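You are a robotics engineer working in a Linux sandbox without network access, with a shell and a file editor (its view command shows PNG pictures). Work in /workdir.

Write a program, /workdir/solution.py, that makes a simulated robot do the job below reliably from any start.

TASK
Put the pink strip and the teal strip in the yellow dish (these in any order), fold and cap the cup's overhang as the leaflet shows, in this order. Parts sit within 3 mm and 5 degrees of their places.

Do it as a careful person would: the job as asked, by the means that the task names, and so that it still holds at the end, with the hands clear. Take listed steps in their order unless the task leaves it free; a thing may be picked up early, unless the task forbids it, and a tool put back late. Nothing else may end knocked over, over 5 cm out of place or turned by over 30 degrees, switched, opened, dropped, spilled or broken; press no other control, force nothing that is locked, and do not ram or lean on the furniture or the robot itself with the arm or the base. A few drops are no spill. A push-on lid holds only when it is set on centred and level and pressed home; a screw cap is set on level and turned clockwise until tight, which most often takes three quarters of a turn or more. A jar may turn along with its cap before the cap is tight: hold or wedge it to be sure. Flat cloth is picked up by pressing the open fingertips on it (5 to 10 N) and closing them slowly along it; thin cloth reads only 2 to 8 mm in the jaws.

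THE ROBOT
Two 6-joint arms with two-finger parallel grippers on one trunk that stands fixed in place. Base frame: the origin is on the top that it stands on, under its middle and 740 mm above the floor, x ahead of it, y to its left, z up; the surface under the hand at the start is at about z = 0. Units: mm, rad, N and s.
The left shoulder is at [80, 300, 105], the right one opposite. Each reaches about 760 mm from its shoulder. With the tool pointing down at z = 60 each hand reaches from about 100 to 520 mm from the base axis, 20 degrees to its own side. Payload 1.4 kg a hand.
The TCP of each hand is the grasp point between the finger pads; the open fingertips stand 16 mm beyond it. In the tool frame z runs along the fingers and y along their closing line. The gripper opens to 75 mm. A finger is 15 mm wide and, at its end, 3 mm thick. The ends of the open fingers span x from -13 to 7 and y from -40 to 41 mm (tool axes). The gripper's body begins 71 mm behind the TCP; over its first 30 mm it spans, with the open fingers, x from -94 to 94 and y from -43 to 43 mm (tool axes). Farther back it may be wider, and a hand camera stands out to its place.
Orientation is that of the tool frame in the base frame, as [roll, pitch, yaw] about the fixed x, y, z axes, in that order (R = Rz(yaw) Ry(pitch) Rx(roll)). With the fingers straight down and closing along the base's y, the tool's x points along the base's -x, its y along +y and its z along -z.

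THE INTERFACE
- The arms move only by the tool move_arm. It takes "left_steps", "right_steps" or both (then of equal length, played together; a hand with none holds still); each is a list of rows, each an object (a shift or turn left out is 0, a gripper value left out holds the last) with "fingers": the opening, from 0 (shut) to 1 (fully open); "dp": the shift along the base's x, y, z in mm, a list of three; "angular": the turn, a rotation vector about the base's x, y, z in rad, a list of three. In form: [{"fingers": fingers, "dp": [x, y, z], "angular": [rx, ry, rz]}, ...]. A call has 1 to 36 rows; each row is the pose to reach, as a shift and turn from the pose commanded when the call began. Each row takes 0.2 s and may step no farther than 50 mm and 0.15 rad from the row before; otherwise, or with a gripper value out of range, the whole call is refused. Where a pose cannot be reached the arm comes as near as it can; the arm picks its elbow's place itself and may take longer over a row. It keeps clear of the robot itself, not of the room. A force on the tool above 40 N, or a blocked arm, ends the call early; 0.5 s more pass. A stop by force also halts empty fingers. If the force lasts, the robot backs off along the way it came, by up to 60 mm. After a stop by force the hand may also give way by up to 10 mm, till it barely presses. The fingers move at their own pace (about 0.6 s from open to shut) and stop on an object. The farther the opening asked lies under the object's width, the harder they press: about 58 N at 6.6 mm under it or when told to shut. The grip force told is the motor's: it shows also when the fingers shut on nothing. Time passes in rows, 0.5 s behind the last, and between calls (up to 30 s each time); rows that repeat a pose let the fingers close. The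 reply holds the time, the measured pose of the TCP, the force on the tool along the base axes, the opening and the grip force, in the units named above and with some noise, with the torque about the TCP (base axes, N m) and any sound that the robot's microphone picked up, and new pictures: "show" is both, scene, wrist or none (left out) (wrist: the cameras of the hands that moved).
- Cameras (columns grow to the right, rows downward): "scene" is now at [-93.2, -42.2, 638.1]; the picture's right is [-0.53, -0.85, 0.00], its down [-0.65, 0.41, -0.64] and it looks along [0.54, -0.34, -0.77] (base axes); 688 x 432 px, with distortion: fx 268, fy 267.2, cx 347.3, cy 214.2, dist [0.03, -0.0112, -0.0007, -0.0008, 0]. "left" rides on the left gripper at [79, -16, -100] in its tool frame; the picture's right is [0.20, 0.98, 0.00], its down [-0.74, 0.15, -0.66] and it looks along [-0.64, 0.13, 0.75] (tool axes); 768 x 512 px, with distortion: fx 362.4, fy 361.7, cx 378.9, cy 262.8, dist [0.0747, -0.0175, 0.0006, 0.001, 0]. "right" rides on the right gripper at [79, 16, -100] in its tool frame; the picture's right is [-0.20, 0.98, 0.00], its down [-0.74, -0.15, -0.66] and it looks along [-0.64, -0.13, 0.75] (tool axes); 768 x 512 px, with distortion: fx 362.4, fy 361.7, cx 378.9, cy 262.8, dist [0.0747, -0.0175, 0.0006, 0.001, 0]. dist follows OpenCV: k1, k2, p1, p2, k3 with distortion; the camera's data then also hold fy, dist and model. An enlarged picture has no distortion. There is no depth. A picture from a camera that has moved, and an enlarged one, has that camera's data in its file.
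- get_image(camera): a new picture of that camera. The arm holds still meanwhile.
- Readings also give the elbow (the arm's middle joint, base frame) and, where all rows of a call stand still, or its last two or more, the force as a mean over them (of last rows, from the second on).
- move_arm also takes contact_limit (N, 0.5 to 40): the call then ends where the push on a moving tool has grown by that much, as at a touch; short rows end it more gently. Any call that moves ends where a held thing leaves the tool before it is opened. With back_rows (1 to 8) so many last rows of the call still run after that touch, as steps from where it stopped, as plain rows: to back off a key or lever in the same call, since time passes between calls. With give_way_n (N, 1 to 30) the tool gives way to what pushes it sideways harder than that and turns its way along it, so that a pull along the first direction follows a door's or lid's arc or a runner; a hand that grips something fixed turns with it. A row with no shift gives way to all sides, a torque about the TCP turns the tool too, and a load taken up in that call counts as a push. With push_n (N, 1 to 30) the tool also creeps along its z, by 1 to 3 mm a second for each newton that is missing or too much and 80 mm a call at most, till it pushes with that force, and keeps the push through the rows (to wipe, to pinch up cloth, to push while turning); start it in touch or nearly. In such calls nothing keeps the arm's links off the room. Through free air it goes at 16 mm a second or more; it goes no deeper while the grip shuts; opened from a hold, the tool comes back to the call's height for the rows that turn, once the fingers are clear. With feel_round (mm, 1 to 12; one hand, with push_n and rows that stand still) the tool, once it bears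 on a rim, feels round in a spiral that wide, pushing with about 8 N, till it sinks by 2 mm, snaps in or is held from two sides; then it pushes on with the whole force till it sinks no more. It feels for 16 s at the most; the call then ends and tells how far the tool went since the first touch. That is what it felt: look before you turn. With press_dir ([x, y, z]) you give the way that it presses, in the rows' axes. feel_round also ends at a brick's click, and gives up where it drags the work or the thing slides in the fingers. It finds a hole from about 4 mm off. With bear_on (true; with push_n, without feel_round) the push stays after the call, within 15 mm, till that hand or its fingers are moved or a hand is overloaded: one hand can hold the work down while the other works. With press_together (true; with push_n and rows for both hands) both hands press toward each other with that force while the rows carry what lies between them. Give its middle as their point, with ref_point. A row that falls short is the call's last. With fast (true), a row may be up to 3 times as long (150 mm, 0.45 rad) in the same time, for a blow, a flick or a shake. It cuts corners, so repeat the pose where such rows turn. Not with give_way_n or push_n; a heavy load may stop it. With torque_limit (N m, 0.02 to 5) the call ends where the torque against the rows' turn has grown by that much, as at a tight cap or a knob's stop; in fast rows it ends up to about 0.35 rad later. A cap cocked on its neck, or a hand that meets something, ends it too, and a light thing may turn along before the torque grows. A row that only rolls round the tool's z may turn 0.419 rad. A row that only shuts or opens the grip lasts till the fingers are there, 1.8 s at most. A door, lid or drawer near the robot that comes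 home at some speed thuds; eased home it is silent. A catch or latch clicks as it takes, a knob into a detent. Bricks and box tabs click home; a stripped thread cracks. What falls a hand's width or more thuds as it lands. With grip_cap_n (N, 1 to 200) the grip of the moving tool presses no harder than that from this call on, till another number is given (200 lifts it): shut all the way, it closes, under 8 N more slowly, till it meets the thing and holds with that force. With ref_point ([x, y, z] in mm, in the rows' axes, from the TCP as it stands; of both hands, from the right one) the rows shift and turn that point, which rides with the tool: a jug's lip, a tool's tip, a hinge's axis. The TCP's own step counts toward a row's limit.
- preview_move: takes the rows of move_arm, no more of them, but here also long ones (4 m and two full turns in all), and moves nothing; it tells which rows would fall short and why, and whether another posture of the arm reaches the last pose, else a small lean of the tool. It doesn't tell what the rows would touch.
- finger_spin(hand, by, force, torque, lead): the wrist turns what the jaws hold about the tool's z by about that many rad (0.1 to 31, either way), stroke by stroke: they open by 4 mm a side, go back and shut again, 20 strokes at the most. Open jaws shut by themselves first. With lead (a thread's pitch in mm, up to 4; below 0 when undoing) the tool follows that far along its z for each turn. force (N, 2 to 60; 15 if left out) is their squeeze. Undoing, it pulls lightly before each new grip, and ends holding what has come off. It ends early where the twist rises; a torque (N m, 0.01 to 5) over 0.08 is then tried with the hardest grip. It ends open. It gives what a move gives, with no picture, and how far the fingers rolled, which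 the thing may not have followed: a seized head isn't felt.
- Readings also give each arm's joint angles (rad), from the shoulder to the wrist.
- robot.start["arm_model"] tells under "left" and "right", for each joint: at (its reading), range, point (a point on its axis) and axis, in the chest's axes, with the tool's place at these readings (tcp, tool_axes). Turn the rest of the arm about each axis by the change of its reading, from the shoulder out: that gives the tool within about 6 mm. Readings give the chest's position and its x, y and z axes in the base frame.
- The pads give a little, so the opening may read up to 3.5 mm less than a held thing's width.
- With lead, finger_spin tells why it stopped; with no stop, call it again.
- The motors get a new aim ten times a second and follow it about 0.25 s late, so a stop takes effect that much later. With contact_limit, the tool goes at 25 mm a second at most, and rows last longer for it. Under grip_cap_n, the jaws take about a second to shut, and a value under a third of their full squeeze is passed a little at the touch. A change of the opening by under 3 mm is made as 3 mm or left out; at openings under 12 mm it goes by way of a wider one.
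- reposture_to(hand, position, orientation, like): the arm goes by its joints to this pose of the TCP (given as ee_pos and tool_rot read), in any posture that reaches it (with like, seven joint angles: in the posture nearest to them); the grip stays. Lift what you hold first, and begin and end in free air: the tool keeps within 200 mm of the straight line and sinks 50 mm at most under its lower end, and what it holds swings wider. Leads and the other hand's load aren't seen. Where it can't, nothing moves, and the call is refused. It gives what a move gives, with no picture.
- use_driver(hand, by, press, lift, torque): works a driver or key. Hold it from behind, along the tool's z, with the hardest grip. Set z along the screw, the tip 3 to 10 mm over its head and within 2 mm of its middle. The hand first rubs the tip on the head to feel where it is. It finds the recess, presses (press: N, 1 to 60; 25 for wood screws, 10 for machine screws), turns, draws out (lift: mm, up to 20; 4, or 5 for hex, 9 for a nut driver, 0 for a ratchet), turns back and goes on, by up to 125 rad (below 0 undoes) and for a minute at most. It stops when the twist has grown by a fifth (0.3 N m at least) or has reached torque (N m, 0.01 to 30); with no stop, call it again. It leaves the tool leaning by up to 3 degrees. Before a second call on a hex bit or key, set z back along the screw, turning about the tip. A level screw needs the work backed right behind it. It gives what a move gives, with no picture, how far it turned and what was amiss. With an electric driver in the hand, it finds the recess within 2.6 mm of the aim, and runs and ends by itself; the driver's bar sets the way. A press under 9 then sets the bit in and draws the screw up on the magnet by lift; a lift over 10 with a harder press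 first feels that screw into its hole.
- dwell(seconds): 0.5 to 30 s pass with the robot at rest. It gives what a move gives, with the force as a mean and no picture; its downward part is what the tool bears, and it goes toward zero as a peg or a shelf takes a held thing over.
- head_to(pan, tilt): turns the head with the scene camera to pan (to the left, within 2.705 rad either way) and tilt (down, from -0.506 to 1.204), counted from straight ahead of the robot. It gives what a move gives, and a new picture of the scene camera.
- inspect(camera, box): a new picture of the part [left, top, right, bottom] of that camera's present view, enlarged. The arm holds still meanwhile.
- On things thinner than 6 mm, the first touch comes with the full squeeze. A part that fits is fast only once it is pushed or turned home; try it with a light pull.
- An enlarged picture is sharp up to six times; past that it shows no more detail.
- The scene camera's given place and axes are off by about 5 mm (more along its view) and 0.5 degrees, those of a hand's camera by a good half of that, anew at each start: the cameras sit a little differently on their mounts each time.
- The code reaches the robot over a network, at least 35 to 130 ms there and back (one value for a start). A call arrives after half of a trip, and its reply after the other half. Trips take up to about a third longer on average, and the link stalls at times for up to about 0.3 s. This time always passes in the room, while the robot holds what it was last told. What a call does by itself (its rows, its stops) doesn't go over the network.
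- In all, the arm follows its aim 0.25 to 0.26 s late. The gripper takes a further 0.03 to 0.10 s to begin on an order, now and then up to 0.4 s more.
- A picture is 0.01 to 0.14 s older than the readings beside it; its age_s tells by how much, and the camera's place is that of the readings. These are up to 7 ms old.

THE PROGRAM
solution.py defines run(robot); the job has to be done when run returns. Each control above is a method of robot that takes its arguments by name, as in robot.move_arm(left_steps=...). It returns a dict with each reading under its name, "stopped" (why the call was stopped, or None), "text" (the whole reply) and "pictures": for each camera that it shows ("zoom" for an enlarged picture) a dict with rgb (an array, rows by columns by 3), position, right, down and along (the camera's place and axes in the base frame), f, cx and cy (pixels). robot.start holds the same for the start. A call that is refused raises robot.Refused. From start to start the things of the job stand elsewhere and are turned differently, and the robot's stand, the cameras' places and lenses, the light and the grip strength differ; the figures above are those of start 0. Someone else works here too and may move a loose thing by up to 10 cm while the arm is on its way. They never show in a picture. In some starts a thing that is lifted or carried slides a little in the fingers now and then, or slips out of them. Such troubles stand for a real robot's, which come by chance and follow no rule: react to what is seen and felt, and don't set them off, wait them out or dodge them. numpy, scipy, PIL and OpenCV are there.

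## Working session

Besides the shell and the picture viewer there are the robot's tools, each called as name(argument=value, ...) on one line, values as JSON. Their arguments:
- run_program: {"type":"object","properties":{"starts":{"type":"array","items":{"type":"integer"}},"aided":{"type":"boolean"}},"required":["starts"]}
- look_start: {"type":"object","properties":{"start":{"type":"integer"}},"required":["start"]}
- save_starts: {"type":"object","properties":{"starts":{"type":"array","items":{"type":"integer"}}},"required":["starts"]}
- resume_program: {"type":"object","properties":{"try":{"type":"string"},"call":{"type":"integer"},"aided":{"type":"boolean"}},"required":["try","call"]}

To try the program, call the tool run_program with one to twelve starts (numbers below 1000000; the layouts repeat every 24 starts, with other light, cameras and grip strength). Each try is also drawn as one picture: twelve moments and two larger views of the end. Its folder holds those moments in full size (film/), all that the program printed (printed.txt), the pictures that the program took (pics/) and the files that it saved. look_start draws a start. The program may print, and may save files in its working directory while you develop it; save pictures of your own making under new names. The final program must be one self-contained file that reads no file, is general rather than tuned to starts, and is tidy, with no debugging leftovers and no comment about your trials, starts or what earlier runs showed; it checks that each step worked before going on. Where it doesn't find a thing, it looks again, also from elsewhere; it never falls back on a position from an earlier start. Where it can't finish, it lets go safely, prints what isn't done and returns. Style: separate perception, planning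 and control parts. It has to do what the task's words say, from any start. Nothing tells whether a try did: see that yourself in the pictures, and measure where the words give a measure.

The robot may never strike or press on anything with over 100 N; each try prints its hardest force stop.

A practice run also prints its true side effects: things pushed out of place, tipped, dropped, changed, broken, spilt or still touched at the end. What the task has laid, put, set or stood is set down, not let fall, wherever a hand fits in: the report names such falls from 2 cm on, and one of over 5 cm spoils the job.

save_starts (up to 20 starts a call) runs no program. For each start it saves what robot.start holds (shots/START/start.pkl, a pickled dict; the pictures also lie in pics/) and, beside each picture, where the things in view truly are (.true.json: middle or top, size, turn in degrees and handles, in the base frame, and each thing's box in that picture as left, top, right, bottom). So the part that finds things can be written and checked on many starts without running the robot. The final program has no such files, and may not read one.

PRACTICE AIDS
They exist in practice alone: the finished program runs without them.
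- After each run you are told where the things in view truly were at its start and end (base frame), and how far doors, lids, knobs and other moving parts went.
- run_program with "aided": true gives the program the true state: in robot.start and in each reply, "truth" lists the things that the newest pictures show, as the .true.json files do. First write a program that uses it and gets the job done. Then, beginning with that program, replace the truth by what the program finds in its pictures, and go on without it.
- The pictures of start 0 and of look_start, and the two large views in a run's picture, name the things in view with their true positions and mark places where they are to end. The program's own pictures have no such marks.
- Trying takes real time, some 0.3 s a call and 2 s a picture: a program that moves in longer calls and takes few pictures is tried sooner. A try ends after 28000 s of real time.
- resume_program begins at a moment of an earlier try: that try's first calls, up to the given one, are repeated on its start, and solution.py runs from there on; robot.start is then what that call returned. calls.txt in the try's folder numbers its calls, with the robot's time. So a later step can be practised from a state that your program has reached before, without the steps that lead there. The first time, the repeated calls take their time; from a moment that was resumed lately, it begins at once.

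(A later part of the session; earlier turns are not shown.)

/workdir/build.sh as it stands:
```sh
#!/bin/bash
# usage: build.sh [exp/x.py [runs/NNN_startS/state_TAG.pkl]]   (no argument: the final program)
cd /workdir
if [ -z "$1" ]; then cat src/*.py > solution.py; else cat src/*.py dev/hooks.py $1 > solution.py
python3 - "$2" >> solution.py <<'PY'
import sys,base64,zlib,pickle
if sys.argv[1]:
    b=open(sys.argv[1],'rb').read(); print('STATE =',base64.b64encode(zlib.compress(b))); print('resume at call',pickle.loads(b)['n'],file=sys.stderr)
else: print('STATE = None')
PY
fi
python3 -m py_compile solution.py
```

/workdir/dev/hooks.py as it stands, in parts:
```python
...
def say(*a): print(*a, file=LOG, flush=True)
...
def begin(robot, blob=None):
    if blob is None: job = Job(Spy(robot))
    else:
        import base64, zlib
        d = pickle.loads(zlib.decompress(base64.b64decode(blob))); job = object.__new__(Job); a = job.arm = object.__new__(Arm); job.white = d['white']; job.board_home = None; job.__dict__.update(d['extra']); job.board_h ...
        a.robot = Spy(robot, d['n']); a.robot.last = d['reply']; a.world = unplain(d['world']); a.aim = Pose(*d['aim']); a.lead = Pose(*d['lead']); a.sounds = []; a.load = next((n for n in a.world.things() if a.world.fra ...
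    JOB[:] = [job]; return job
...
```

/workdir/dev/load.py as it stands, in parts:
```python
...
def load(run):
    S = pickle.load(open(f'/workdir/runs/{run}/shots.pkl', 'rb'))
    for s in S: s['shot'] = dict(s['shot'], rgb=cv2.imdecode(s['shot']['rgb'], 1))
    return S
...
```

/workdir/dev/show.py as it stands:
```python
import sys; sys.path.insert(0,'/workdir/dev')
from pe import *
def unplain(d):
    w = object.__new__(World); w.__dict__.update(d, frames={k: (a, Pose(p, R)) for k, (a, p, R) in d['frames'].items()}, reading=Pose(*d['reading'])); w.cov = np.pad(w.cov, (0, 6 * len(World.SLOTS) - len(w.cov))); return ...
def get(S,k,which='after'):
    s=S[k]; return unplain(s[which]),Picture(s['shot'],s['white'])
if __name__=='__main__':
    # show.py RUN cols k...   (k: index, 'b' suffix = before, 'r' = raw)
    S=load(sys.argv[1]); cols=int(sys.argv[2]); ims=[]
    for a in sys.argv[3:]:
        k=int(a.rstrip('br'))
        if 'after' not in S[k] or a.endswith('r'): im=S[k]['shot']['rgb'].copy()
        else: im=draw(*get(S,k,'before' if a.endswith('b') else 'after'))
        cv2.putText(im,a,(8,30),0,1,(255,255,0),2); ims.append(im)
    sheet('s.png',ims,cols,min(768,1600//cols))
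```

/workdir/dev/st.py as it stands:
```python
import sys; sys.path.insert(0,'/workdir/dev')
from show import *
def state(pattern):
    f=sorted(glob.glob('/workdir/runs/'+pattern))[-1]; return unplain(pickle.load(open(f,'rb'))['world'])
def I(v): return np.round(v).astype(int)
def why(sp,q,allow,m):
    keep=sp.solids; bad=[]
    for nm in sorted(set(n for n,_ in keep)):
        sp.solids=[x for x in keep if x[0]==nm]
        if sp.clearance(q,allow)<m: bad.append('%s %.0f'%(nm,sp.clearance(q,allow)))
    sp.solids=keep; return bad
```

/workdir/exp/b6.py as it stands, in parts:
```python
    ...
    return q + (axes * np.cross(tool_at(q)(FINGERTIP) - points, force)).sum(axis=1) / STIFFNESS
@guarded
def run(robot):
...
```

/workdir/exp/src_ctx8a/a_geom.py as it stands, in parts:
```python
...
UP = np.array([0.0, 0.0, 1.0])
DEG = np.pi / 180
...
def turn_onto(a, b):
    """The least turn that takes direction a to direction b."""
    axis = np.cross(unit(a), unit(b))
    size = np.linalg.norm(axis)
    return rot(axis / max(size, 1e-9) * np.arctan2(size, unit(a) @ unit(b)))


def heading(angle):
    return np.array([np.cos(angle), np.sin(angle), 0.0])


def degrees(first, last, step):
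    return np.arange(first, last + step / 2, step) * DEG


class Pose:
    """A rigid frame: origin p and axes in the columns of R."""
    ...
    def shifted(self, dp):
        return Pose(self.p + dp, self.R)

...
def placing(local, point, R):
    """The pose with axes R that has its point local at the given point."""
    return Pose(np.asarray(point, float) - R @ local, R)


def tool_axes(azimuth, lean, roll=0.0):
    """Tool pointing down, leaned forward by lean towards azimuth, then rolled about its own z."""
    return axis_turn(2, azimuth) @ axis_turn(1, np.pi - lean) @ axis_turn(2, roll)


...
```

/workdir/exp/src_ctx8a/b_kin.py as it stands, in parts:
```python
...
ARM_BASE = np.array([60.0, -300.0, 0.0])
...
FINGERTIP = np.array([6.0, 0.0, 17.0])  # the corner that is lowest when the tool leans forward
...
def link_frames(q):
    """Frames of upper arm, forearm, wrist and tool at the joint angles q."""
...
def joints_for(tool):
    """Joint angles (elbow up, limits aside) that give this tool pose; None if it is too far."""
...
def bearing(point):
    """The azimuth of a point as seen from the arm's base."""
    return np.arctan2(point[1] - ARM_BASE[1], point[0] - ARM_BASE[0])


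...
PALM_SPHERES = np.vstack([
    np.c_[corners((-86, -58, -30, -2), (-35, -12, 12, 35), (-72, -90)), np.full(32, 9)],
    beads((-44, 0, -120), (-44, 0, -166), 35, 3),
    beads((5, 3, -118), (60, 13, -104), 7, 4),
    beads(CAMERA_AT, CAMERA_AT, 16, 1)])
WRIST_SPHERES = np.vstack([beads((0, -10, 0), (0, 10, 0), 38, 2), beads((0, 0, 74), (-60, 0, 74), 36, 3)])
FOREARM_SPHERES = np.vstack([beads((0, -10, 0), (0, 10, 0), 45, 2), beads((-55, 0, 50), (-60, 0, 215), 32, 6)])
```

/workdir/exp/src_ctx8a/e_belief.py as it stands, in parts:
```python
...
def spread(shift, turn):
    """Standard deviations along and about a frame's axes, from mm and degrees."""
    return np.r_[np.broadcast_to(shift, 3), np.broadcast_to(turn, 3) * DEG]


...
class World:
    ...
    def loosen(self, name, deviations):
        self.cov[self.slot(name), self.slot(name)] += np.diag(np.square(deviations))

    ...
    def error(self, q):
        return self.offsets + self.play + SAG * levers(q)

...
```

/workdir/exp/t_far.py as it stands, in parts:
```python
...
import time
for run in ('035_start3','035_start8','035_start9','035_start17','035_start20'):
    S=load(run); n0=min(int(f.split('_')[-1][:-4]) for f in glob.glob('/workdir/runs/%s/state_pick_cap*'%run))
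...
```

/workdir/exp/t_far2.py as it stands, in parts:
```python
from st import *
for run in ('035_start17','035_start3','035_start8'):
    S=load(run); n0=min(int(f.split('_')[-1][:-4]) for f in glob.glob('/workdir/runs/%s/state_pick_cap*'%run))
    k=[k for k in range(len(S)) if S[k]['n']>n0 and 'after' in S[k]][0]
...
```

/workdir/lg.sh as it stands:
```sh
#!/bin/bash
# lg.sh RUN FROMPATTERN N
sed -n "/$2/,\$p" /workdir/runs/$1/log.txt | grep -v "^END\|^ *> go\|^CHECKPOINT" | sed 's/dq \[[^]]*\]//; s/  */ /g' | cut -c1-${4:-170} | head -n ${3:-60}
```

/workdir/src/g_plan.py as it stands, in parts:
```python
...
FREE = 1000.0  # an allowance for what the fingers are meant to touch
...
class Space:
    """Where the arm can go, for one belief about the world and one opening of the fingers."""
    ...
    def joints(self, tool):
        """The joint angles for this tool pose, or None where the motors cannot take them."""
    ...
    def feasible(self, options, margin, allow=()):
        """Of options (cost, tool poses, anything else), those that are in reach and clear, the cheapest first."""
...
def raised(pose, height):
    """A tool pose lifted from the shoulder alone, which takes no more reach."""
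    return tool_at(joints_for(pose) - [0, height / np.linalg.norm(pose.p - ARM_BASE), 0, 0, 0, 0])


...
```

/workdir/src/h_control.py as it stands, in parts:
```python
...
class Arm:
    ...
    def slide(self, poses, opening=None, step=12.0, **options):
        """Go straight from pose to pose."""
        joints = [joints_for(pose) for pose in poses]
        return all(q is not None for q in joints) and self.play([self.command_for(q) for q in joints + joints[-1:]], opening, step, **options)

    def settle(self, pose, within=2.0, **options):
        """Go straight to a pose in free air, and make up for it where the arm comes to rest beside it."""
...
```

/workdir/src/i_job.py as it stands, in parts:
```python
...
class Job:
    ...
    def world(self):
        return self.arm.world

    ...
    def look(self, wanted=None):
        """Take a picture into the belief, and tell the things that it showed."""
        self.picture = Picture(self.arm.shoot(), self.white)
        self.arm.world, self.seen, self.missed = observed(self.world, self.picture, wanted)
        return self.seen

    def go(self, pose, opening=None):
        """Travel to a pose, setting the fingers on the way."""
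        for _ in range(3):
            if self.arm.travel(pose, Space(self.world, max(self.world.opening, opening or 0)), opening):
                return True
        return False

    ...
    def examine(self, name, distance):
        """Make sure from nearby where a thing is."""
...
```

```bash
cd /workdir; export PYTHONPATH=$PYTHONPATH:dev; cat > exp/c1.py <<'E'
def top_options(space, w_, roll, inset, aside):
    cap = space.world.pose('cap'); options = []; side = np.sign(roll)   # roll>0: right finger down
    for turn, lean in itertools.product(degrees(-30, 30, 5), degrees(40, 75, 1)):
        ahead = bearing(cap.p) + turn
        axes = tool_axes(ahead, lean, roll * DEG)
        spot = cap.p + 12 * UP - (np.sqrt((30 - inset) ** 2 - aside ** 2)) * heading(ahead) - side * aside * heading(ahead + np.pi / 2)
        tool = placing(FINGERTIP + [0, side * w_ / 2, 0], spot, axes)
        if joints_for(tool) is not None:
            options.append((abs(turn) + lean, [tool, raised(tool, 20)], (I(turn / DEG), I(lean / DEG))))
    return next(space.feasible(options, 1.5, {'cap': FREE}), None)
def I(v): return int(np.round(v))
@guarded
def run(robot):
    job = begin(robot, STATE); arm = job.arm
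    def tell(tag):
        job.look(); w = job.world; t = w.pose('tool')
        say(tag, {n[:4]: (TRUTH[n]['centre'][:2], TRUTH[n]['yaw']) for n in ('gold foot cap', 'small pine board') if n in TRUTH}, 'upper', (t(FINGERTIP + [0, side * w_ / 2, 0]) - w.pose('cap').p), 'lower', t(FINGERTIP - [0, side * w_ / 2, 0]) - w.pose('cap').p)
    for w_, roll, inset, aside, depth in VARIANTS:
        side = np.sign(roll); job.examine('cap', 240)
        o = top_options(Space(job.world, w_), w_, roll, inset, aside); say('VARIANT', w_, roll, inset, aside, depth, o and o[2])
        if not o or not job.go(o[1][1], w_): continue
        tell('above'); o = top_options(Space(job.world, w_), w_, roll, inset, aside) or o
        pose = o[1][0]; arm.settle(raised(pose, 6), step=4); tell('near')
        o = top_options(Space(job.world, w_), w_, roll, inset, aside) or o; pose = raised(o[1][0], -depth)
        arm.slide([pose], step=3); tell('down')
        arm.slide([pose.shifted(-20 * heading(bearing(pose.p)))], step=2.5); job.world.loosen('cap', spread((8, 8, 0), 0)); tell('dragged')
        arm.slide([raised(arm.tool, 25)], step=6)
    job.examine('cap', 240); tell('end')
VARIANTS = [(20, 28, 7, 10, 5), (20, -28, 7, 10, 5), (20, 28, 7, 10, 10)]
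E
cat > exp/t_top.py <<'E'
from st import *
src=open('/workdir/exp/c1.py').read(); exec(src[:src.index('@guarded')],globals())
for run in ('035_start8','035_start9','035_start20','035_start17','035_start3'):
    S=load(run); n0=min(int(f.split('_')[-1][:-4]) for f in glob.glob('/workdir/runs/%s/state_pick_cap*'%run))
    k=[k for k in range(len(S)) if S[k]['n']>n0 and 'after' in S[k]][0]; w,_=get(S,k)
    print(run,[(w_,roll,(lambda o:o and o[2])(top_options(Space(w,w_),w_,roll,7,10))) for w_,roll in ((30,18),(30,-18),(20,28),(20,-28),(15,40),(15,-40))])
E
python3 exp/t_top.py
```

```text
035_start8 [(30, 18, (-10, 57)), (30, -18, None), (20, 28, (0, 59)), (20, -28, (20, 57)), (15, 40, (0, 59)), (15, -40, (10, 57))]
035_start9 [(30, 18, None), (30, -18, None), (20, 28, (-10, 59)), (20, -28, None), (15, 40, None), (15, -40, None)]
035_start20 [(30, 18, None), (30, -18, None), (20, 28, (-10, 59)), (20, -28, None), (15, 40, None), (15, -40, None)]
035_start17 [(30, 18, None), (30, -18, None), (20, 28, None), (20, -28, None), (15, 40, None), (15, -40, None)]
035_start3 [(30, 18, (0, 51)), (30, -18, (0, 51)), (20, 28, (0, 50)), (20, -28, (0, 50)), (15, 40, (0, 49)), (15, -40, (0, 49))]
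```

```bash
cd /workdir; ./build.sh exp/c1.py runs/035_start8/state_pick_cap_cap_108.pkl
```

```text
resume at call 108
```

resume_program(try="035_start8", call=108, aided=true)

```text
start 8: the program ran to its end; ended at 327 s after 36 calls; force stops 0; side effects: none; picture: runs/041_start8/film.png
truly, at the start (base frame, mm): pink strip middle [291.0, -223.0, 84.0], turned 8.0 degrees; dish top [773.0, -134.0, 12.0], turned -2.0 degrees; teal strip middle [290.0, -191.0, 82.0], turned -159.0 degrees; purple cup peg middle [526.0, -152.0, 91.0], turned -42.0 degrees; slim cup middle [285.0, -211.0, 50.0], turned -75.0 degrees; gold foot cap middle [804.0, -261.0, 14.0], turned -18.0 degrees; sixth vinyl tab middle [376.0, -211.0, 60.0], turned to -4.0 degrees (shut 90.0, open 0.0); fifth vinyl tab middle [372.0, -198.0, 73.0], turned to -4.0 degrees (shut 90.0, open 0.0); seventh vinyl tab middle [376.0, -211.0, 41.0], turned to -4.0 degrees (shut 90.0, open 0.0); fourth vinyl tab middle [367.0, -179.0, 73.0], turned to -4.0 degrees (shut 90.0, open 0.0); third vinyl tab middle [364.0, -166.0, 60.0], turned to -4.0 degrees (shut 90.0, open 0.0); leaflet middle [437.0, 141.0, 133.0], turned -3.0 degrees; wooden cup rest middle [290.0, -209.0, 23.0], turned 15.0 degrees; small pine board middle [771.0, -180.0, 4.0], turned -2.0 degrees; yellow dish middle [773.0, -134.0, 23.0], turned -2.0 degrees
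truly, at the end (base frame, mm): pink strip middle [738.0, -122.0, 15.0], turned 48.0 degrees; dish top [773.0, -134.0, 12.0], turned -2.0 degrees; teal strip middle [736.0, -133.0, 28.0], turned 123.0 degrees; purple cup peg middle [526.0, -152.0, 91.0], turned -42.0 degrees; slim cup middle [527.0, -152.0, 113.0], turned -71.0 degrees; gold foot cap middle [805.0, -261.0, 14.0], turned -18.0 degrees; small pine board middle [771.0, -180.0, 4.0], turned -2.0 degrees; yellow dish middle [773.0, -134.0, 23.0], turned -2.0 degrees; leaflet middle [437.0, 141.0, 133.0], turned -3.0 degrees
truly, parts that move: sixth vinyl tab turns from 90 (shut) to 0 (open) degrees: -4 at the start, -4 to 90 on the way, 90 at the end; fifth vinyl tab turns from 90 (shut) to 0 (open) degrees: -4 at the start, -4 to 90 on the way, 90 at the end; seventh vinyl tab turns from 90 (shut) to 0 (open) degrees: -4 at the start, -4 to 90 on the way, 90 at the end; fourth vinyl tab turns from 90 (shut) to 0 (open) degrees: -4 at the start, -4 to 90 on the way, 90 at the end; third vinyl tab turns from 90 (shut) to 0 (open) degrees: -4 at the start, -4 to 90 on the way, 90 at the end; second vinyl tab turns from 90 (shut) to 0 (open) degrees: 90 at the start, 90 to 90 on the way, 90 at the end; first vinyl tab turns from 90 (shut) to 0 (open) degrees: 90 at the start, 90 to 90 on the way, 90 at the end; eighth vinyl tab turns from 90 (shut) to 0 (open) degrees: 90 at the start, 90 to 90 on the way, 90 at the end
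```

```bash
cd /workdir; ./lg.sh 041_start8 "examine" 80 190 | grep -v "pic "
```

```text
> examine cap 240
 #109 t256 r30 p [ 723.1 -239.9 109.2] w 0.0/46 F [-3. 1. 0.] off [-1.1 0.2 -0.3] 
VARIANT 20 28 7 10 5 (0, 59)
 #111 t263 r25 p [ 772.8 -282.5 58. ] w 20.1/0 F [-13. 0. 0.] off [-1.3 -0.2 -0.4] 
above {'gold': ([804.0, -261.0], -18.0), 'smal': ([771.0, -180.0], -2.0)} upper [-18. -10.4 34.6] lower [-21.5 -28.3 26.4]
 #113 t265 r5 p [ 772.7 -283. 43.2] w 20.1/0 F [4. 0. 1.] off [0.2 0.1 0.6] 
near {'gold': ([804.0, -261.0], -18.0), 'smal': ([771.0, -180.0], -2.0)} upper [-18.7 -11. 18.8] lower [-22.4 -28.9 10.7]
 #115 t267 r5 p [ 774.4 -283.3 36.6] w 20.1/0 F [6. 1. 1.] off [ 3. -0.1 4.7] 
down {'gold': ([805.0, -261.0], -18.0), 'smal': ([771.0, -180.0], -2.0)} upper [-16.9 -11.4 12.7] lower [-20.5 -29.3 4.6]
 #117 t271 r10 p [ 753.4 -283.3 34.1] w 20.1/0 F [ 8. -1. 1.] off [2.7 0.3 3.1] 
dragged {'gold': ([805.0, -261.0], -18.0), 'smal': ([771.0, -180.0], -2.0)} upper [-38.7 -11.6 10.3] lower [-42.3 -29.5 2.1]
 #119 t273 r6 p [ 755. -282.7 57.7] w 20.1/0 F [12. -0. -0.] off [-1. 0.6 -1.1] 
> examine cap 240
 #120 t277 r19 p [ 726.3 -240.8 107.9] w 20.1/0 F [-3. -1. -2.] off [ 0.9 -0.2 0.5] 
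VARIANT 20 -28 7 10 5 (20, 57)
 #122 t287 r36 p [ 767.7 -249.9 58.4] w 20.1/0 F [-6. -0. -1.] off [-0. -1. -0.6] 
above {'gold': ([805.0, -261.0], -18.0), 'smal': ([771.0, -180.0], -2.0)} upper [-21.1 1. 33.7] lower [-32.6 15.2 25.6]
 #124 t290 r6 p [ 767.4 -249.4 43.8] w 20.1/0 F [-6. -0. 0.] off [0.7 0.4 0.8] 
near {'gold': ([805.0, -261.0], -18.0), 'smal': ([771.0, -180.0], -2.0)} upper [-22.1 1.9 19. ] lower [-33.8 16.1 11.1]
 #126 t292 r5 p [ 769. -249.5 37. ] w 20.1/0 F [-4. -0. 2.] off [3. 0.8 5.1] 
down {'gold': ([805.0, -261.0], -18.0), 'smal': ([771.0, -180.0], -2.0)} upper [-20. 2.1 12.8] lower [-31.7 16.2 4.8]
 #128 t296 r10 p [ 749.2 -251.3 34.3] w 20.1/0 F [6. 1. 1.] off [4.4 0.6 3.5] 
dragged {'gold': ([805.0, -261.0], -18.0), 'smal': ([771.0, -180.0], -2.0)} upper [-39.9 0.9 10. ] lower [-51.8 14.9 2. ]
 #130 t298 r6 p [ 751.1 -250.9 58.3] w 20.1/0 F [7. 1. 0.] off [-0.1 0.2 -0.4] 
> examine cap 240
 #131 t302 r16 p [ 726.9 -283.4 105.8] w 20.1/0 F [-9. -1. -1.] off [ 0. 0.6 -1.8] 
VARIANT 20 28 7 10 10 (0, 60)
 #133 t310 r33 p [ 774.3 -281.8 58.5] w 20.1/0 F [-13. 0. 0.] off [ 0.8 -0.1 0.9] 
above {'gold': ([805.0, -261.0], -18.0), 'smal': ([771.0, -180.0], -2.0)} upper [-16.5 -9.8 35.3] lower [-19.8 -27.8 27.1]
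 #135 t313 r6 p [ 771.2 -282.2 40.9] w 20.1/0 F [-7. 0. -1.] off [-0.2 1.1 -0.5] 
near {'gold': ([805.0, -261.0], -18.0), 'smal': ([771.0, -180.0], -2.0)} upper [-20.1 -10.4 16.9] lower [-23.6 -28.3 8.8]
 #137 t316 r7 p [ 774.6 -283.3 35.5] w 20.1/0 F [-10. 1. 1.] off [ 4.6 -0. 9. ] 
down {'gold': ([805.0, -261.0], -18.0), 'smal': ([771.0, -180.0], -2.0)} upper [-15.9 -11.3 12.8] lower [-19.2 -29.2 4.6]
 #139 t319 r10 p [ 754.5 -284. 33.8] w 20.1/0 F [10. -0. 1.] off [6.1 0.1 8.9] 
dragged {'gold': ([805.0, -261.0], -18.0), 'smal': ([771.0, -180.0], -2.0)} upper [-36.9 -11.9 10.3] lower [-40.3 -29.7 1.9]
 #141 t322 r7 p [ 756.8 -284.3 55.8] w 20.1/0 F [ 5. -0. -0.] off [ 0.4 -0. -2.6] 
> examine cap 240
 #142 t326 r19 p [ 725.6 -241.9 107.4] w 20.1/0 F [ 1. -1. 0.] off [ 1.5 -0.8 0.3] 
end {'gold': ([805.0, -261.0], -18.0), 'smal': ([771.0, -180.0], -2.0)} upper [-59.3 18.1 87.5] lower [-73.5 20.7 73.6]
```

```bash
cd /workdir; export PYTHONPATH=$PYTHONPATH:dev
cat > exp/t_herd.py <<'E'
from st import *
import time
def sweeps(space, back=11):
    cap, options = space.world.pose("cap"), []
    level = Pose(cap.p, turn_onto(UP, cap.R[:, 2]))
    for turn, lean, roll in itertools.product(degrees(0, 55, 2.5), degrees(55, 80, 2.5), degrees(20, 60, 10)):
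        ahead = bearing(cap.p) + turn
        along, inward = heading(ahead), heading(ahead + np.pi / 2)
        way = [level * placing(FINGERTIP - [0, 36, 0], 3.5 * UP + a * along - b * inward, tool_axes(ahead, lean, roll)) for a, b in ((back, 35), (back, 30), (back - 20, 17))]
        if joints_for(way[1]) is not None:
            options.append((-6 * turn + lean/2 + roll / 2, [raised(way[0], 25), *way], I(np.array([turn, lean, roll]) / DEG)))
    return next(space.feasible(options, 2, {"cap": FREE, "board": 10, "table": 2}), None)
for run in ('035_start8','035_start9','035_start20','035_start17','035_start3'):
    S=load(run); n0=min(int(f.split('_')[-1][:-4]) for f in glob.glob('/workdir/runs/%s/state_pick_cap*'%run))
    k=[k for k in range(len(S)) if S[k]['n']>n0 and 'after' in S[k]][0]; w,_=get(S,k); out=[]
    c0=w.pose('cap'); t0=time.time()
    for d in (0,15,30,45):
        w.frames['cap']=(None,c0.shifted(-d*heading(bearing(c0.p))+0.5*d*heading(bearing(c0.p)+np.pi/2))); o=sweeps(Space(w,72)); out.append((int(np.linalg.norm(w.pose('cap').p-ARM_BASE)),o and list(map(int,o[2]))))
    print(run,out,'%.1fs'%((time.time()-t0)/4))
E
python3 exp/t_herd.py
```

```text
Traceback (most recent call last):
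  File "/workdir/exp/t_herd.py", line 18, in <module>
    w.frames['cap']=(None,c0.shifted(-d*heading(bearing(c0.p))+0.5*d*heading(bearing(c0.p)+np.pi/2))); o=sweeps(Space(w,72)); out.append((int(np.linalg.norm(w.pose('cap').p-ARM_BASE)),o and list(map(int,o[2]))))
                                                                                                         ~~~~~~^^^^^^^^^^^^^
  File "/workdir/exp/t_herd.py", line 11, in sweeps
    options.append((-6 * turn + lean/2 + roll / 2, [raised(way[0], 25), *way], I(np.array([turn, lean, roll]) / DEG)))
                                                    ~~~~~~^^^^^^^^^^^^
  File "<string>", line 1104, in raised
TypeError: unsupported operand type(s) for -: 'NoneType' and 'list'
```

```bash
cd /workdir; export PYTHONPATH=$PYTHONPATH:dev; sed -i 's/if joints_for(way\[1\]) is not None/if joints_for(way[0]) is not None/' exp/t_herd.py; python3 exp/t_herd.py
```

```text
035_start8 [(742, [10, 78, 50]), (727, [18, 78, 50]), (712, [25, 78, 50]), (697, [30, 78, 50])] 0.4s
035_start9 [(750, [5, 78, 50]), (735, [15, 78, 50]), (720, [20, 78, 50]), (706, [28, 78, 50])] 0.3s
035_start20 [(754, [5, 78, 50]), (739, [12, 78, 50]), (724, [20, 78, 50]), (710, [25, 78, 50])] 0.3s
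035_start17 [(716, [15, 75, 40]), (701, [22, 75, 40]), (686, [28, 72, 40]), (671, [32, 72, 40])] 0.5s
035_start3 [(703, [28, 78, 50]), (688, [32, 78, 50]), (674, [38, 78, 50]), (659, [45, 80, 50])] 0.7s
```

```bash
cd /workdir; export PYTHONPATH=$PYTHONPATH:dev; cat > exp/c2.py <<'E'
def I(v): return np.round(v).astype(int)
def sweeps(space, back, run_, push, rolls):
    cap, options = space.world.pose("cap"), []
    level = Pose(cap.p, turn_onto(UP, cap.R[:, 2]))
    for turn, lean, roll in itertools.product(degrees(-5, 55, 2.5), degrees(55, 76, 1.5), np.array(rolls) * DEG):
        ahead = bearing(cap.p) + turn
        along, inward = heading(ahead), heading(ahead + np.pi / 2)
        way = [level * placing(FINGERTIP - [0, 36, 0], 3.5 * UP + a * along - b * inward, tool_axes(ahead, lean, roll)) for a, b in ((back, 35), (back, 30), (back - run_, 30 - push))]
        if joints_for(way[0]) is not None:
            options.append((-6 * turn + lean / 2 + roll / 2, [raised(way[0], 25), *way], I(np.array([turn, lean, roll]) / DEG)))
    return next(space.feasible(options, 3, {"cap": FREE, "board": 11, "table": 3}), None)
@guarded
def run(robot):
    job = begin(robot, STATE); arm = job.arm
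    def tell(tag):
        job.look(); w = job.world; t = w.pose('tool'); c = TRUTH['gold foot cap']
        say(tag, c['centre'], c['yaw'], 'radial %.0f' % np.linalg.norm(np.array(c['centre'][:2]) - ARM_BASE[:2]), TRUTH['yellow dish']['centre'][:2], 'tip', (t(FINGERTIP - [0, 36, 0]) - w.pose('cap').p))
    for v in VARIANTS:
        job.examine('cap', 240)
        o = sweeps(Space(job.world, 72), *v); say('VARIANT', v, o and o[2])
        if not o or not job.go(o[1][0], 72): continue
        tell('above'); o = sweeps(Space(job.world, 72), *v) or o
        arm.settle(raised(o[1][1], 8), step=4); arm.slide([o[1][1]], step=3); tell('near')
        arm.slide(o[1][2:], step=2.5); job.world.loosen('cap', spread((10, 10, 0), 0)); tell('dragged')
        arm.slide([raised(arm.tool, 25)], step=6)
    job.examine('cap', 240); tell('end')
VARIANTS = [(11, 20, 13, (40, 45, 50)), (11, 20, 13, (30, 35)), (11, 20, 13, (20, 25))]
E
./build.sh exp/c2.py runs/035_start8/state_pick_cap_cap_108.pkl
```

```text
resume at call 108
```

resume_program(try="035_start8", call=108, aided=true)

```text
start 8: the program ran to its end; ended at 263 s after 9 calls; force stops 0; side effects: none; picture: runs/042_start8/film.png
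truly, at the start (base frame, mm): pink strip middle [291.0, -223.0, 84.0], turned 8.0 degrees; dish top [773.0, -134.0, 12.0], turned -2.0 degrees; teal strip middle [290.0, -191.0, 82.0], turned -159.0 degrees; purple cup peg middle [526.0, -152.0, 91.0], turned -42.0 degrees; slim cup middle [285.0, -211.0, 50.0], turned -75.0 degrees; gold foot cap middle [804.0, -261.0, 14.0], turned -18.0 degrees; sixth vinyl tab middle [376.0, -211.0, 60.0], turned to -4.0 degrees (shut 90.0, open 0.0); fifth vinyl tab middle [372.0, -198.0, 73.0], turned to -4.0 degrees (shut 90.0, open 0.0); seventh vinyl tab middle [376.0, -211.0, 41.0], turned to -4.0 degrees (shut 90.0, open 0.0); fourth vinyl tab middle [367.0, -179.0, 73.0], turned to -4.0 degrees (shut 90.0, open 0.0); third vinyl tab middle [364.0, -166.0, 60.0], turned to -4.0 degrees (shut 90.0, open 0.0); leaflet middle [437.0, 141.0, 133.0], turned -3.0 degrees; wooden cup rest middle [290.0, -209.0, 23.0], turned 15.0 degrees; small pine board middle [771.0, -180.0, 4.0], turned -2.0 degrees; yellow dish middle [773.0, -134.0, 23.0], turned -2.0 degrees
truly, at the end (base frame, mm): pink strip middle [738.0, -122.0, 15.0], turned 48.0 degrees; dish top [773.0, -134.0, 12.0], turned -2.0 degrees; teal strip middle [736.0, -133.0, 28.0], turned 123.0 degrees; purple cup peg middle [526.0, -152.0, 91.0], turned -42.0 degrees; slim cup middle [527.0, -152.0, 113.0], turned -71.0 degrees; gold foot cap middle [804.0, -261.0, 14.0], turned -18.0 degrees; small pine board middle [771.0, -180.0, 4.0], turned -2.0 degrees; yellow dish middle [773.0, -134.0, 23.0], turned -2.0 degrees; leaflet middle [437.0, 141.0, 133.0], turned -3.0 degrees
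truly, parts that move: sixth vinyl tab turns from 90 (shut) to 0 (open) degrees: -4 at the start, -4 to 90 on the way, 90 at the end; fifth vinyl tab turns from 90 (shut) to 0 (open) degrees: -4 at the start, -4 to 90 on the way, 90 at the end; seventh vinyl tab turns from 90 (shut) to 0 (open) degrees: -4 at the start, -4 to 90 on the way, 90 at the end; fourth vinyl tab turns from 90 (shut) to 0 (open) degrees: -4 at the start, -4 to 90 on the way, 90 at the end; third vinyl tab turns from 90 (shut) to 0 (open) degrees: -4 at the start, -4 to 90 on the way, 90 at the end; second vinyl tab turns from 90 (shut) to 0 (open) degrees: 90 at the start, 90 to 90 on the way, 90 at the end; first vinyl tab turns from 90 (shut) to 0 (open) degrees: 90 at the start, 90 to 90 on the way, 90 at the end; eighth vinyl tab turns from 90 (shut) to 0 (open) degrees: 90 at the start, 90 to 90 on the way, 90 at the end
```

```bash
cd /workdir; ./lg.sh 042_start8 "examine" 80 190
```

```text
> examine cap 240
 #109 t256 r30 p [ 723.1 -239.9 109.2] w 0.0/46 F [-3. 1. 0.] off [-1.1 0.2 -0.3] 
 pic 0 #110 cap(1.5,0.2)[-3. 5. -1.] 
VARIANT (11, 20, 13, (40, 45, 50)) None
> examine cap 240
 #111 t258 r4 p [ 723.8 -239.3 108.6] w 0.0/46 F [-6. -0. -1.] off [-0.5 0.8 -0.2] 
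 pic 1 #112 cap(0.7,0.1)[-3. 5. -1.] 
VARIANT (11, 20, 13, (30, 35)) None
> examine cap 240
 #113 t260 r4 p [ 724.7 -239.6 109.2] w 0.0/46 F [-5. 0. -0.] off [ 0.4 -0. 0.4] 
 pic 2 #114 cap(0.8,0.1)[-3. 5. -1.] 
VARIANT (11, 20, 13, (20, 25)) None
> examine cap 240
 #115 t262 r4 p [ 723.9 -240.4 107. ] w 0.0/46 F [ 3. 1. -0.] off [ 0. -0.3 -1.3] 
 pic 3 #116 cap(0.6,0.1)[-3. 5. -1.] 
 pic 4 #117 cap(0.0,0.0)[-3. 5. -1.] 
end [804.0, -261.0, 14.0] -18.0 radial 745 [773.0, -134.0] tip [-93.9 28.9 55.5]
```

```bash
cd /workdir; export PYTHONPATH=$PYTHONPATH:dev; cat > exp/t_herd2.py <<'E'
from st import *
S=load('042_start8'); w,_=get(S,0); sp=Space(w,72); cap=w.pose('cap'); print(cap.p, w.error(w.motors)/DEG)
level = Pose(cap.p, turn_onto(UP, cap.R[:, 2]))
for roll in (30,40,50,60):
  for lean in (62,66,70,74,78,82):
    best=None
    for turn in np.arange(30,-20,-1.):
        ahead = bearing(cap.p) + turn*DEG; along, inward = heading(ahead), heading(ahead + np.pi / 2)
        t=level * placing(FINGERTIP - [0, 36, 0], 3.5 * UP + 11 * along - 35 * inward, tool_axes(ahead, lean*DEG, roll*DEG)); q=sp.joints(t)
        if q is not None:
            up,fo,wr,to=link_frames(q); low=lambda f,s:(f(s[:,:3])[:,2]-s[:,3]).min()
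            print(roll,lean,'turn',turn,'q',q.round(2),'low: palm %.0f cam %.0f motor %.0f wrist %.0f fore %.0f fingers %.1f'%(low(to,PALM_SPHERES[:32]),low(to,PALM_SPHERES[35:]),low(to,PALM_SPHERES[32:35]),low(wr,WRIST_SPHERES),low(fo,FOREARM_SPHERES),low(to,sp.fingers)),why(sp,q,{"cap": FREE, "board": 11, "table": 3},3)); break
E
python3 exp/t_herd2.py
```

```text
[ 800.7 -256.5    7.3] [ 0.   0.5 -0.5  1.7 -0.4  0.5]
30 70 turn 1.0 q [0.  1.4 0.3 0.1 1.5 0.5] low: palm 39 cam 0 motor 80 wrist 95 fore 101 fingers 9.6 ['board -8', 'table 0']
30 74 turn 12.0 q [-0.   1.4  0.3  0.1  1.3  0.4] low: palm 33 cam -8 motor 72 wrist 84 fore 92 fingers 9.5 ['board -16', 'table -8']
30 78 turn 18.0 q [-0.1  1.5  0.3 -0.   1.1  0.4] low: palm 27 cam -17 motor 64 wrist 73 fore 85 fingers 9.5 ['board -15', 'table -17']
30 82 turn 22.0 q [-0.1  1.5  0.4 -0.1  1.1  0.4] low: palm 21 cam -25 motor 55 wrist 61 fore 77 fingers 7.5 ['board -10', 'table -25']
40 70 turn 0.0 q [-0.   1.4  0.3  0.1  1.5  0.7] low: palm 38 cam 14 motor 80 wrist 95 fore 101 fingers 9.3 ['dish -2']
40 74 turn 10.0 q [-0.1  1.5  0.3  0.1  1.3  0.6] low: palm 33 cam 6 motor 72 wrist 84 fore 86 fingers 9.2 ['board -2']
40 78 turn 15.0 q [-0.1  1.5  0.4 -0.1  1.2  0.6] low: palm 27 cam -2 motor 64 wrist 73 fore 90 fingers 8.8 ['board -10', 'table -2']
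40 82 turn 19.0 q [-0.1  1.5  0.4 -0.1  1.1  0.6] low: palm 21 cam -11 motor 56 wrist 61 fore 81 fingers 3.9 ['board -19', 'table -11']
50 70 turn 0.0 q [-0.   1.4  0.3  0.1  1.5  0.8] low: palm 38 cam 29 motor 79 wrist 93 fore 99 fingers 9.0 ['dish -3']
50 74 turn 8.0 q [-0.1  1.4  0.4  0.1  1.3  0.8] low: palm 32 cam 21 motor 71 wrist 82 fore 93 fingers 8.9 []
50 78 turn 13.0 q [-0.1  1.5  0.4 -0.1  1.2  0.8] low: palm 26 cam 13 motor 63 wrist 71 fore 89 fingers 5.7 []
50 82 turn 17.0 q [-0.1  1.5  0.3 -0.1  1.1  0.8] low: palm 20 cam 5 motor 54 wrist 59 fore 76 fingers 0.7 ['board -3']
60 66 turn -11.0 q [0.  1.4 0.3 0.3 1.7 1.1] low: palm 42 cam 51 motor 83 wrist 100 fore 102 fingers 8.8 []
60 70 turn 0.0 q [-0.   1.4  0.4  0.1  1.5  1. ] low: palm 37 cam 43 motor 75 wrist 90 fore 102 fingers 8.7 []
60 74 turn 7.0 q [-0.1  1.4  0.4  0.   1.3  1. ] low: palm 31 cam 36 motor 67 wrist 79 fore 93 fingers 8.2 []
60 78 turn 12.0 q [-0.1  1.5  0.3 -0.   1.2  1. ] low: palm 25 cam 28 motor 59 wrist 68 fore 79 fingers 3.2 []
60 82 turn 15.0 q [-0.1  1.5  0.4 -0.2  1.1  1. ] low: palm 19 cam 20 motor 50 wrist 56 fore 76 fingers -1.8 ['table 1']
```

```bash
cd /workdir; sed -i 's/degrees(55, 76, 1.5)/degrees(55, 77.5, 1.5)/; s/^VARIANTS.*/VARIANTS = [(11, 20, 13, (50, 55, 60)), (8, 10, 13, (50, 55, 60)), (11, 20, 13, (30, 35, 40))]/; s/space.feasible(options, 3, {"cap": FREE, "board": 11, "table": 3})/space.feasible(options, 2, {"cap": FREE, "board": 3, "table": 3})/' exp/c2.py; ./build.sh exp/c2.py runs/035_start8/state_pick_cap_cap_108.pkl
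```

```text
resume at call 108
```

resume_program(try="035_start8", call=108, aided=true)

```text
start 8: the program ran to its end; ended at 301 s after 28 calls; force stops 0; side effects: none; picture: runs/043_start8/film.png
truly, at the start (base frame, mm): pink strip middle [291.0, -223.0, 84.0], turned 8.0 degrees; dish top [773.0, -134.0, 12.0], turned -2.0 degrees; teal strip middle [290.0, -191.0, 82.0], turned -159.0 degrees; purple cup peg middle [526.0, -152.0, 91.0], turned -42.0 degrees; slim cup middle [285.0, -211.0, 50.0], turned -75.0 degrees; gold foot cap middle [804.0, -261.0, 14.0], turned -18.0 degrees; sixth vinyl tab middle [376.0, -211.0, 60.0], turned to -4.0 degrees (shut 90.0, open 0.0); fifth vinyl tab middle [372.0, -198.0, 73.0], turned to -4.0 degrees (shut 90.0, open 0.0); seventh vinyl tab middle [376.0, -211.0, 41.0], turned to -4.0 degrees (shut 90.0, open 0.0); fourth vinyl tab middle [367.0, -179.0, 73.0], turned to -4.0 degrees (shut 90.0, open 0.0); third vinyl tab middle [364.0, -166.0, 60.0], turned to -4.0 degrees (shut 90.0, open 0.0); leaflet middle [437.0, 141.0, 133.0], turned -3.0 degrees; wooden cup rest middle [290.0, -209.0, 23.0], turned 15.0 degrees; small pine board middle [771.0, -180.0, 4.0], turned -2.0 degrees; yellow dish middle [773.0, -134.0, 23.0], turned -2.0 degrees
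truly, at the end (base frame, mm): pink strip middle [738.0, -122.0, 15.0], turned 48.0 degrees; dish top [773.0, -134.0, 12.0], turned -2.0 degrees; teal strip middle [736.0, -133.0, 28.0], turned 123.0 degrees; purple cup peg middle [526.0, -152.0, 91.0], turned -42.0 degrees; slim cup middle [527.0, -152.0, 113.0], turned -71.0 degrees; gold foot cap middle [799.0, -249.0, 14.0], turned -20.0 degrees; small pine board middle [771.0, -180.0, 4.0], turned -2.0 degrees; yellow dish middle [773.0, -134.0, 23.0], turned -2.0 degrees; leaflet middle [437.0, 141.0, 133.0], turned -3.0 degrees; wooden cup rest middle [290.0, -210.0, 23.0], turned 15.0 degrees
truly, parts that move: sixth vinyl tab turns from 90 (shut) to 0 (open) degrees: -4 at the start, -4 to 90 on the way, 90 at the end; fifth vinyl tab turns from 90 (shut) to 0 (open) degrees: -4 at the start, -4 to 90 on the way, 90 at the end; seventh vinyl tab turns from 90 (shut) to 0 (open) degrees: -4 at the start, -4 to 90 on the way, 90 at the end; fourth vinyl tab turns from 90 (shut) to 0 (open) degrees: -4 at the start, -4 to 90 on the way, 90 at the end; third vinyl tab turns from 90 (shut) to 0 (open) degrees: -4 at the start, -4 to 90 on the way, 90 at the end; second vinyl tab turns from 90 (shut) to 0 (open) degrees: 90 at the start, 90 to 90 on the way, 90 at the end; first vinyl tab turns from 90 (shut) to 0 (open) degrees: 90 at the start, 90 to 90 on the way, 90 at the end; eighth vinyl tab turns from 90 (shut) to 0 (open) degrees: 90 at the start, 90 to 90 on the way, 90 at the end
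```

```bash
cd /workdir; ./lg.sh 043_start8 "examine" 80 190
```

```text
> examine cap 240
 #109 t256 r30 p [ 723.2 -240.1 109.1] w 0.0/46 F [-4. 1. -1.] off [-1. 0. -0.4] 
 pic 0 #110 cap(1.2,0.2)[-3. 5. -1.] 
VARIANT (11, 20, 13, (50, 55, 60)) [10 76 50]
 #111 t261 r19 p [ 811.5 -273.5 80.2] w 71.7/0 F [-6. 0. 0.] off [-0.1 0.5 -1.5] 
 pic 1 #112 cap(3.2,1.3)[-2. 6. -1.] 
above [804.0, -261.0, 14.0] -18.0 radial 745 [773.0, -134.0] tip [ 19.6 -30.5 29.2]
 #113 t264 r6 p [ 813.5 -274.2 68.5] w 71.7/0 F [ 2. -0. -1.] off [-0.1 0.2 4.6]
 #114 t265 r3 p [ 812.1 -274.4 57.8] w 71.7/0 F [ 3. 0. -1.] off [-0.7 -0.4 -2.1]
 #115 t266 r3 p [ 810.1 -273.3 52.8] w 71.7/0 F [ 1. -0. -4.] off [ -3. -0. -12.3]
 #116 t267 r4 p [ 813.5 -273.3 67.8] w 71.7/0 F [-6. -0. 3.] off [ 1. -0.2 10.1]
 pic 2 #117 cap(12.2,1.2)[-2. 6. -1.] 
near [805.0, -261.0, 14.0] -18.0 radial 746 [773.0, -134.0] tip [ 18.8 -30.6 2.8]
 #118 t272 r17 p [ 790. -261.7 66. ] w 71.7/0 F [ 7. -1. -1.] off [-0.7 -0.4 -2.9] 
 pic 3 #119 cap(10.1,0.9)[-4. 7. -1.] 
dragged [803.0, -259.0, 14.0] -18.0 radial 744 [773.0, -134.0] tip [ 2.9 -23.7 14.8]
 #120 t274 r5 p [ 792.2 -261.9 88.7] w 71.7/0 F [-0. -0. -1.] off [ 0.6 -0.2 -2.7] 
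> examine cap 240
 #121 t278 r16 p [ 722.6 -236.8 109.5] w 71.7/0 F [-2. -2. -2.] off [ 1.2 -0.3 1. ] 
 pic 4 #122 cap(1.2,0.2)[-4. 7. -1.] 
VARIANT (8, 10, 13, (50, 55, 60)) [12 76 50]
 #123 t283 r19 p [ 808. -270.8 82.4] w 71.7/0 F [-6. 0. 0.] off [ 1.1 -1.5 1.5] 
 pic 5 #124 cap(5.4,1.0)[-2. 5. -1.] 
above [803.0, -259.0, 14.0] -18.0 radial 744 [773.0, -134.0] tip [ 19.6 -27.7 32. ]
 #125 t286 r6 p [ 806.6 -273.2 60.4] w 71.7/0 F [-3. 0. -1.] off [-1.2 0.4 -1.1] 
 #126 t286 r2 p [ 808.3 -272.8 62.6] w 71.7/0 F [-6. 2. 2.] off [-0.4 0.7 -0.7] 
 #127 t288 r4 p [ 807.5 -271.6 56. ] w 71.7/0 F [-8. 0. 2.] off [-0.6 1.3 -0.4] 
 pic 6 #128 cap(2.6,0.7)[-2. 5. -1.] 
near [803.0, -259.0, 14.0] -18.0 radial 744 [773.0, -134.0] tip [ 16.8 -30.2 6. ]
 #129 t291 r11 p [ 794. -258.4 53.7] w 71.7/0 F [ 7. -2. -1.] off [ 1.3 -0.3 0. ] 
 pic 7 #130 cap(12.8,0.4)[-4. 6. -1.] 
dragged [799.0, -251.0, 14.0] -20.0 radial 741 [773.0, -134.0] tip [ 10.6 -29. 2.9]
 #131 t294 r6 p [ 794.4 -257.7 75.8] w 71.7/0 F [ 8. -0. -1.] off [-1.3 0.8 -2.5] 
> examine cap 240
 #132 t299 r22 p [ 716.1 -227.3 106.7] w 71.7/0 F [11. 0. 0.] off [-0.3 1.6 -0.6] 
 pic 8 #133 cap(2.7,0.3)[-3. 4. -1.] 
VARIANT (11, 20, 13, (30, 35, 40)) None
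> examine cap 240
 #134 t301 r4 p [ 716.9 -228.9 107.3] w 71.7/0 F [5. 0. 1.] off [-1.4 -0. -3. ] 
 pic 9 #135 cap(2.1,0.2)[-3. 4. -1.] 
 pic 10 #136 cap(0.1,0.0)[-3. 4. -1.] 
end [799.0, -249.0, 14.0] -20.0 radial 741 [773.0, -134.0] tip [-95.5 28.7 55.6]
```

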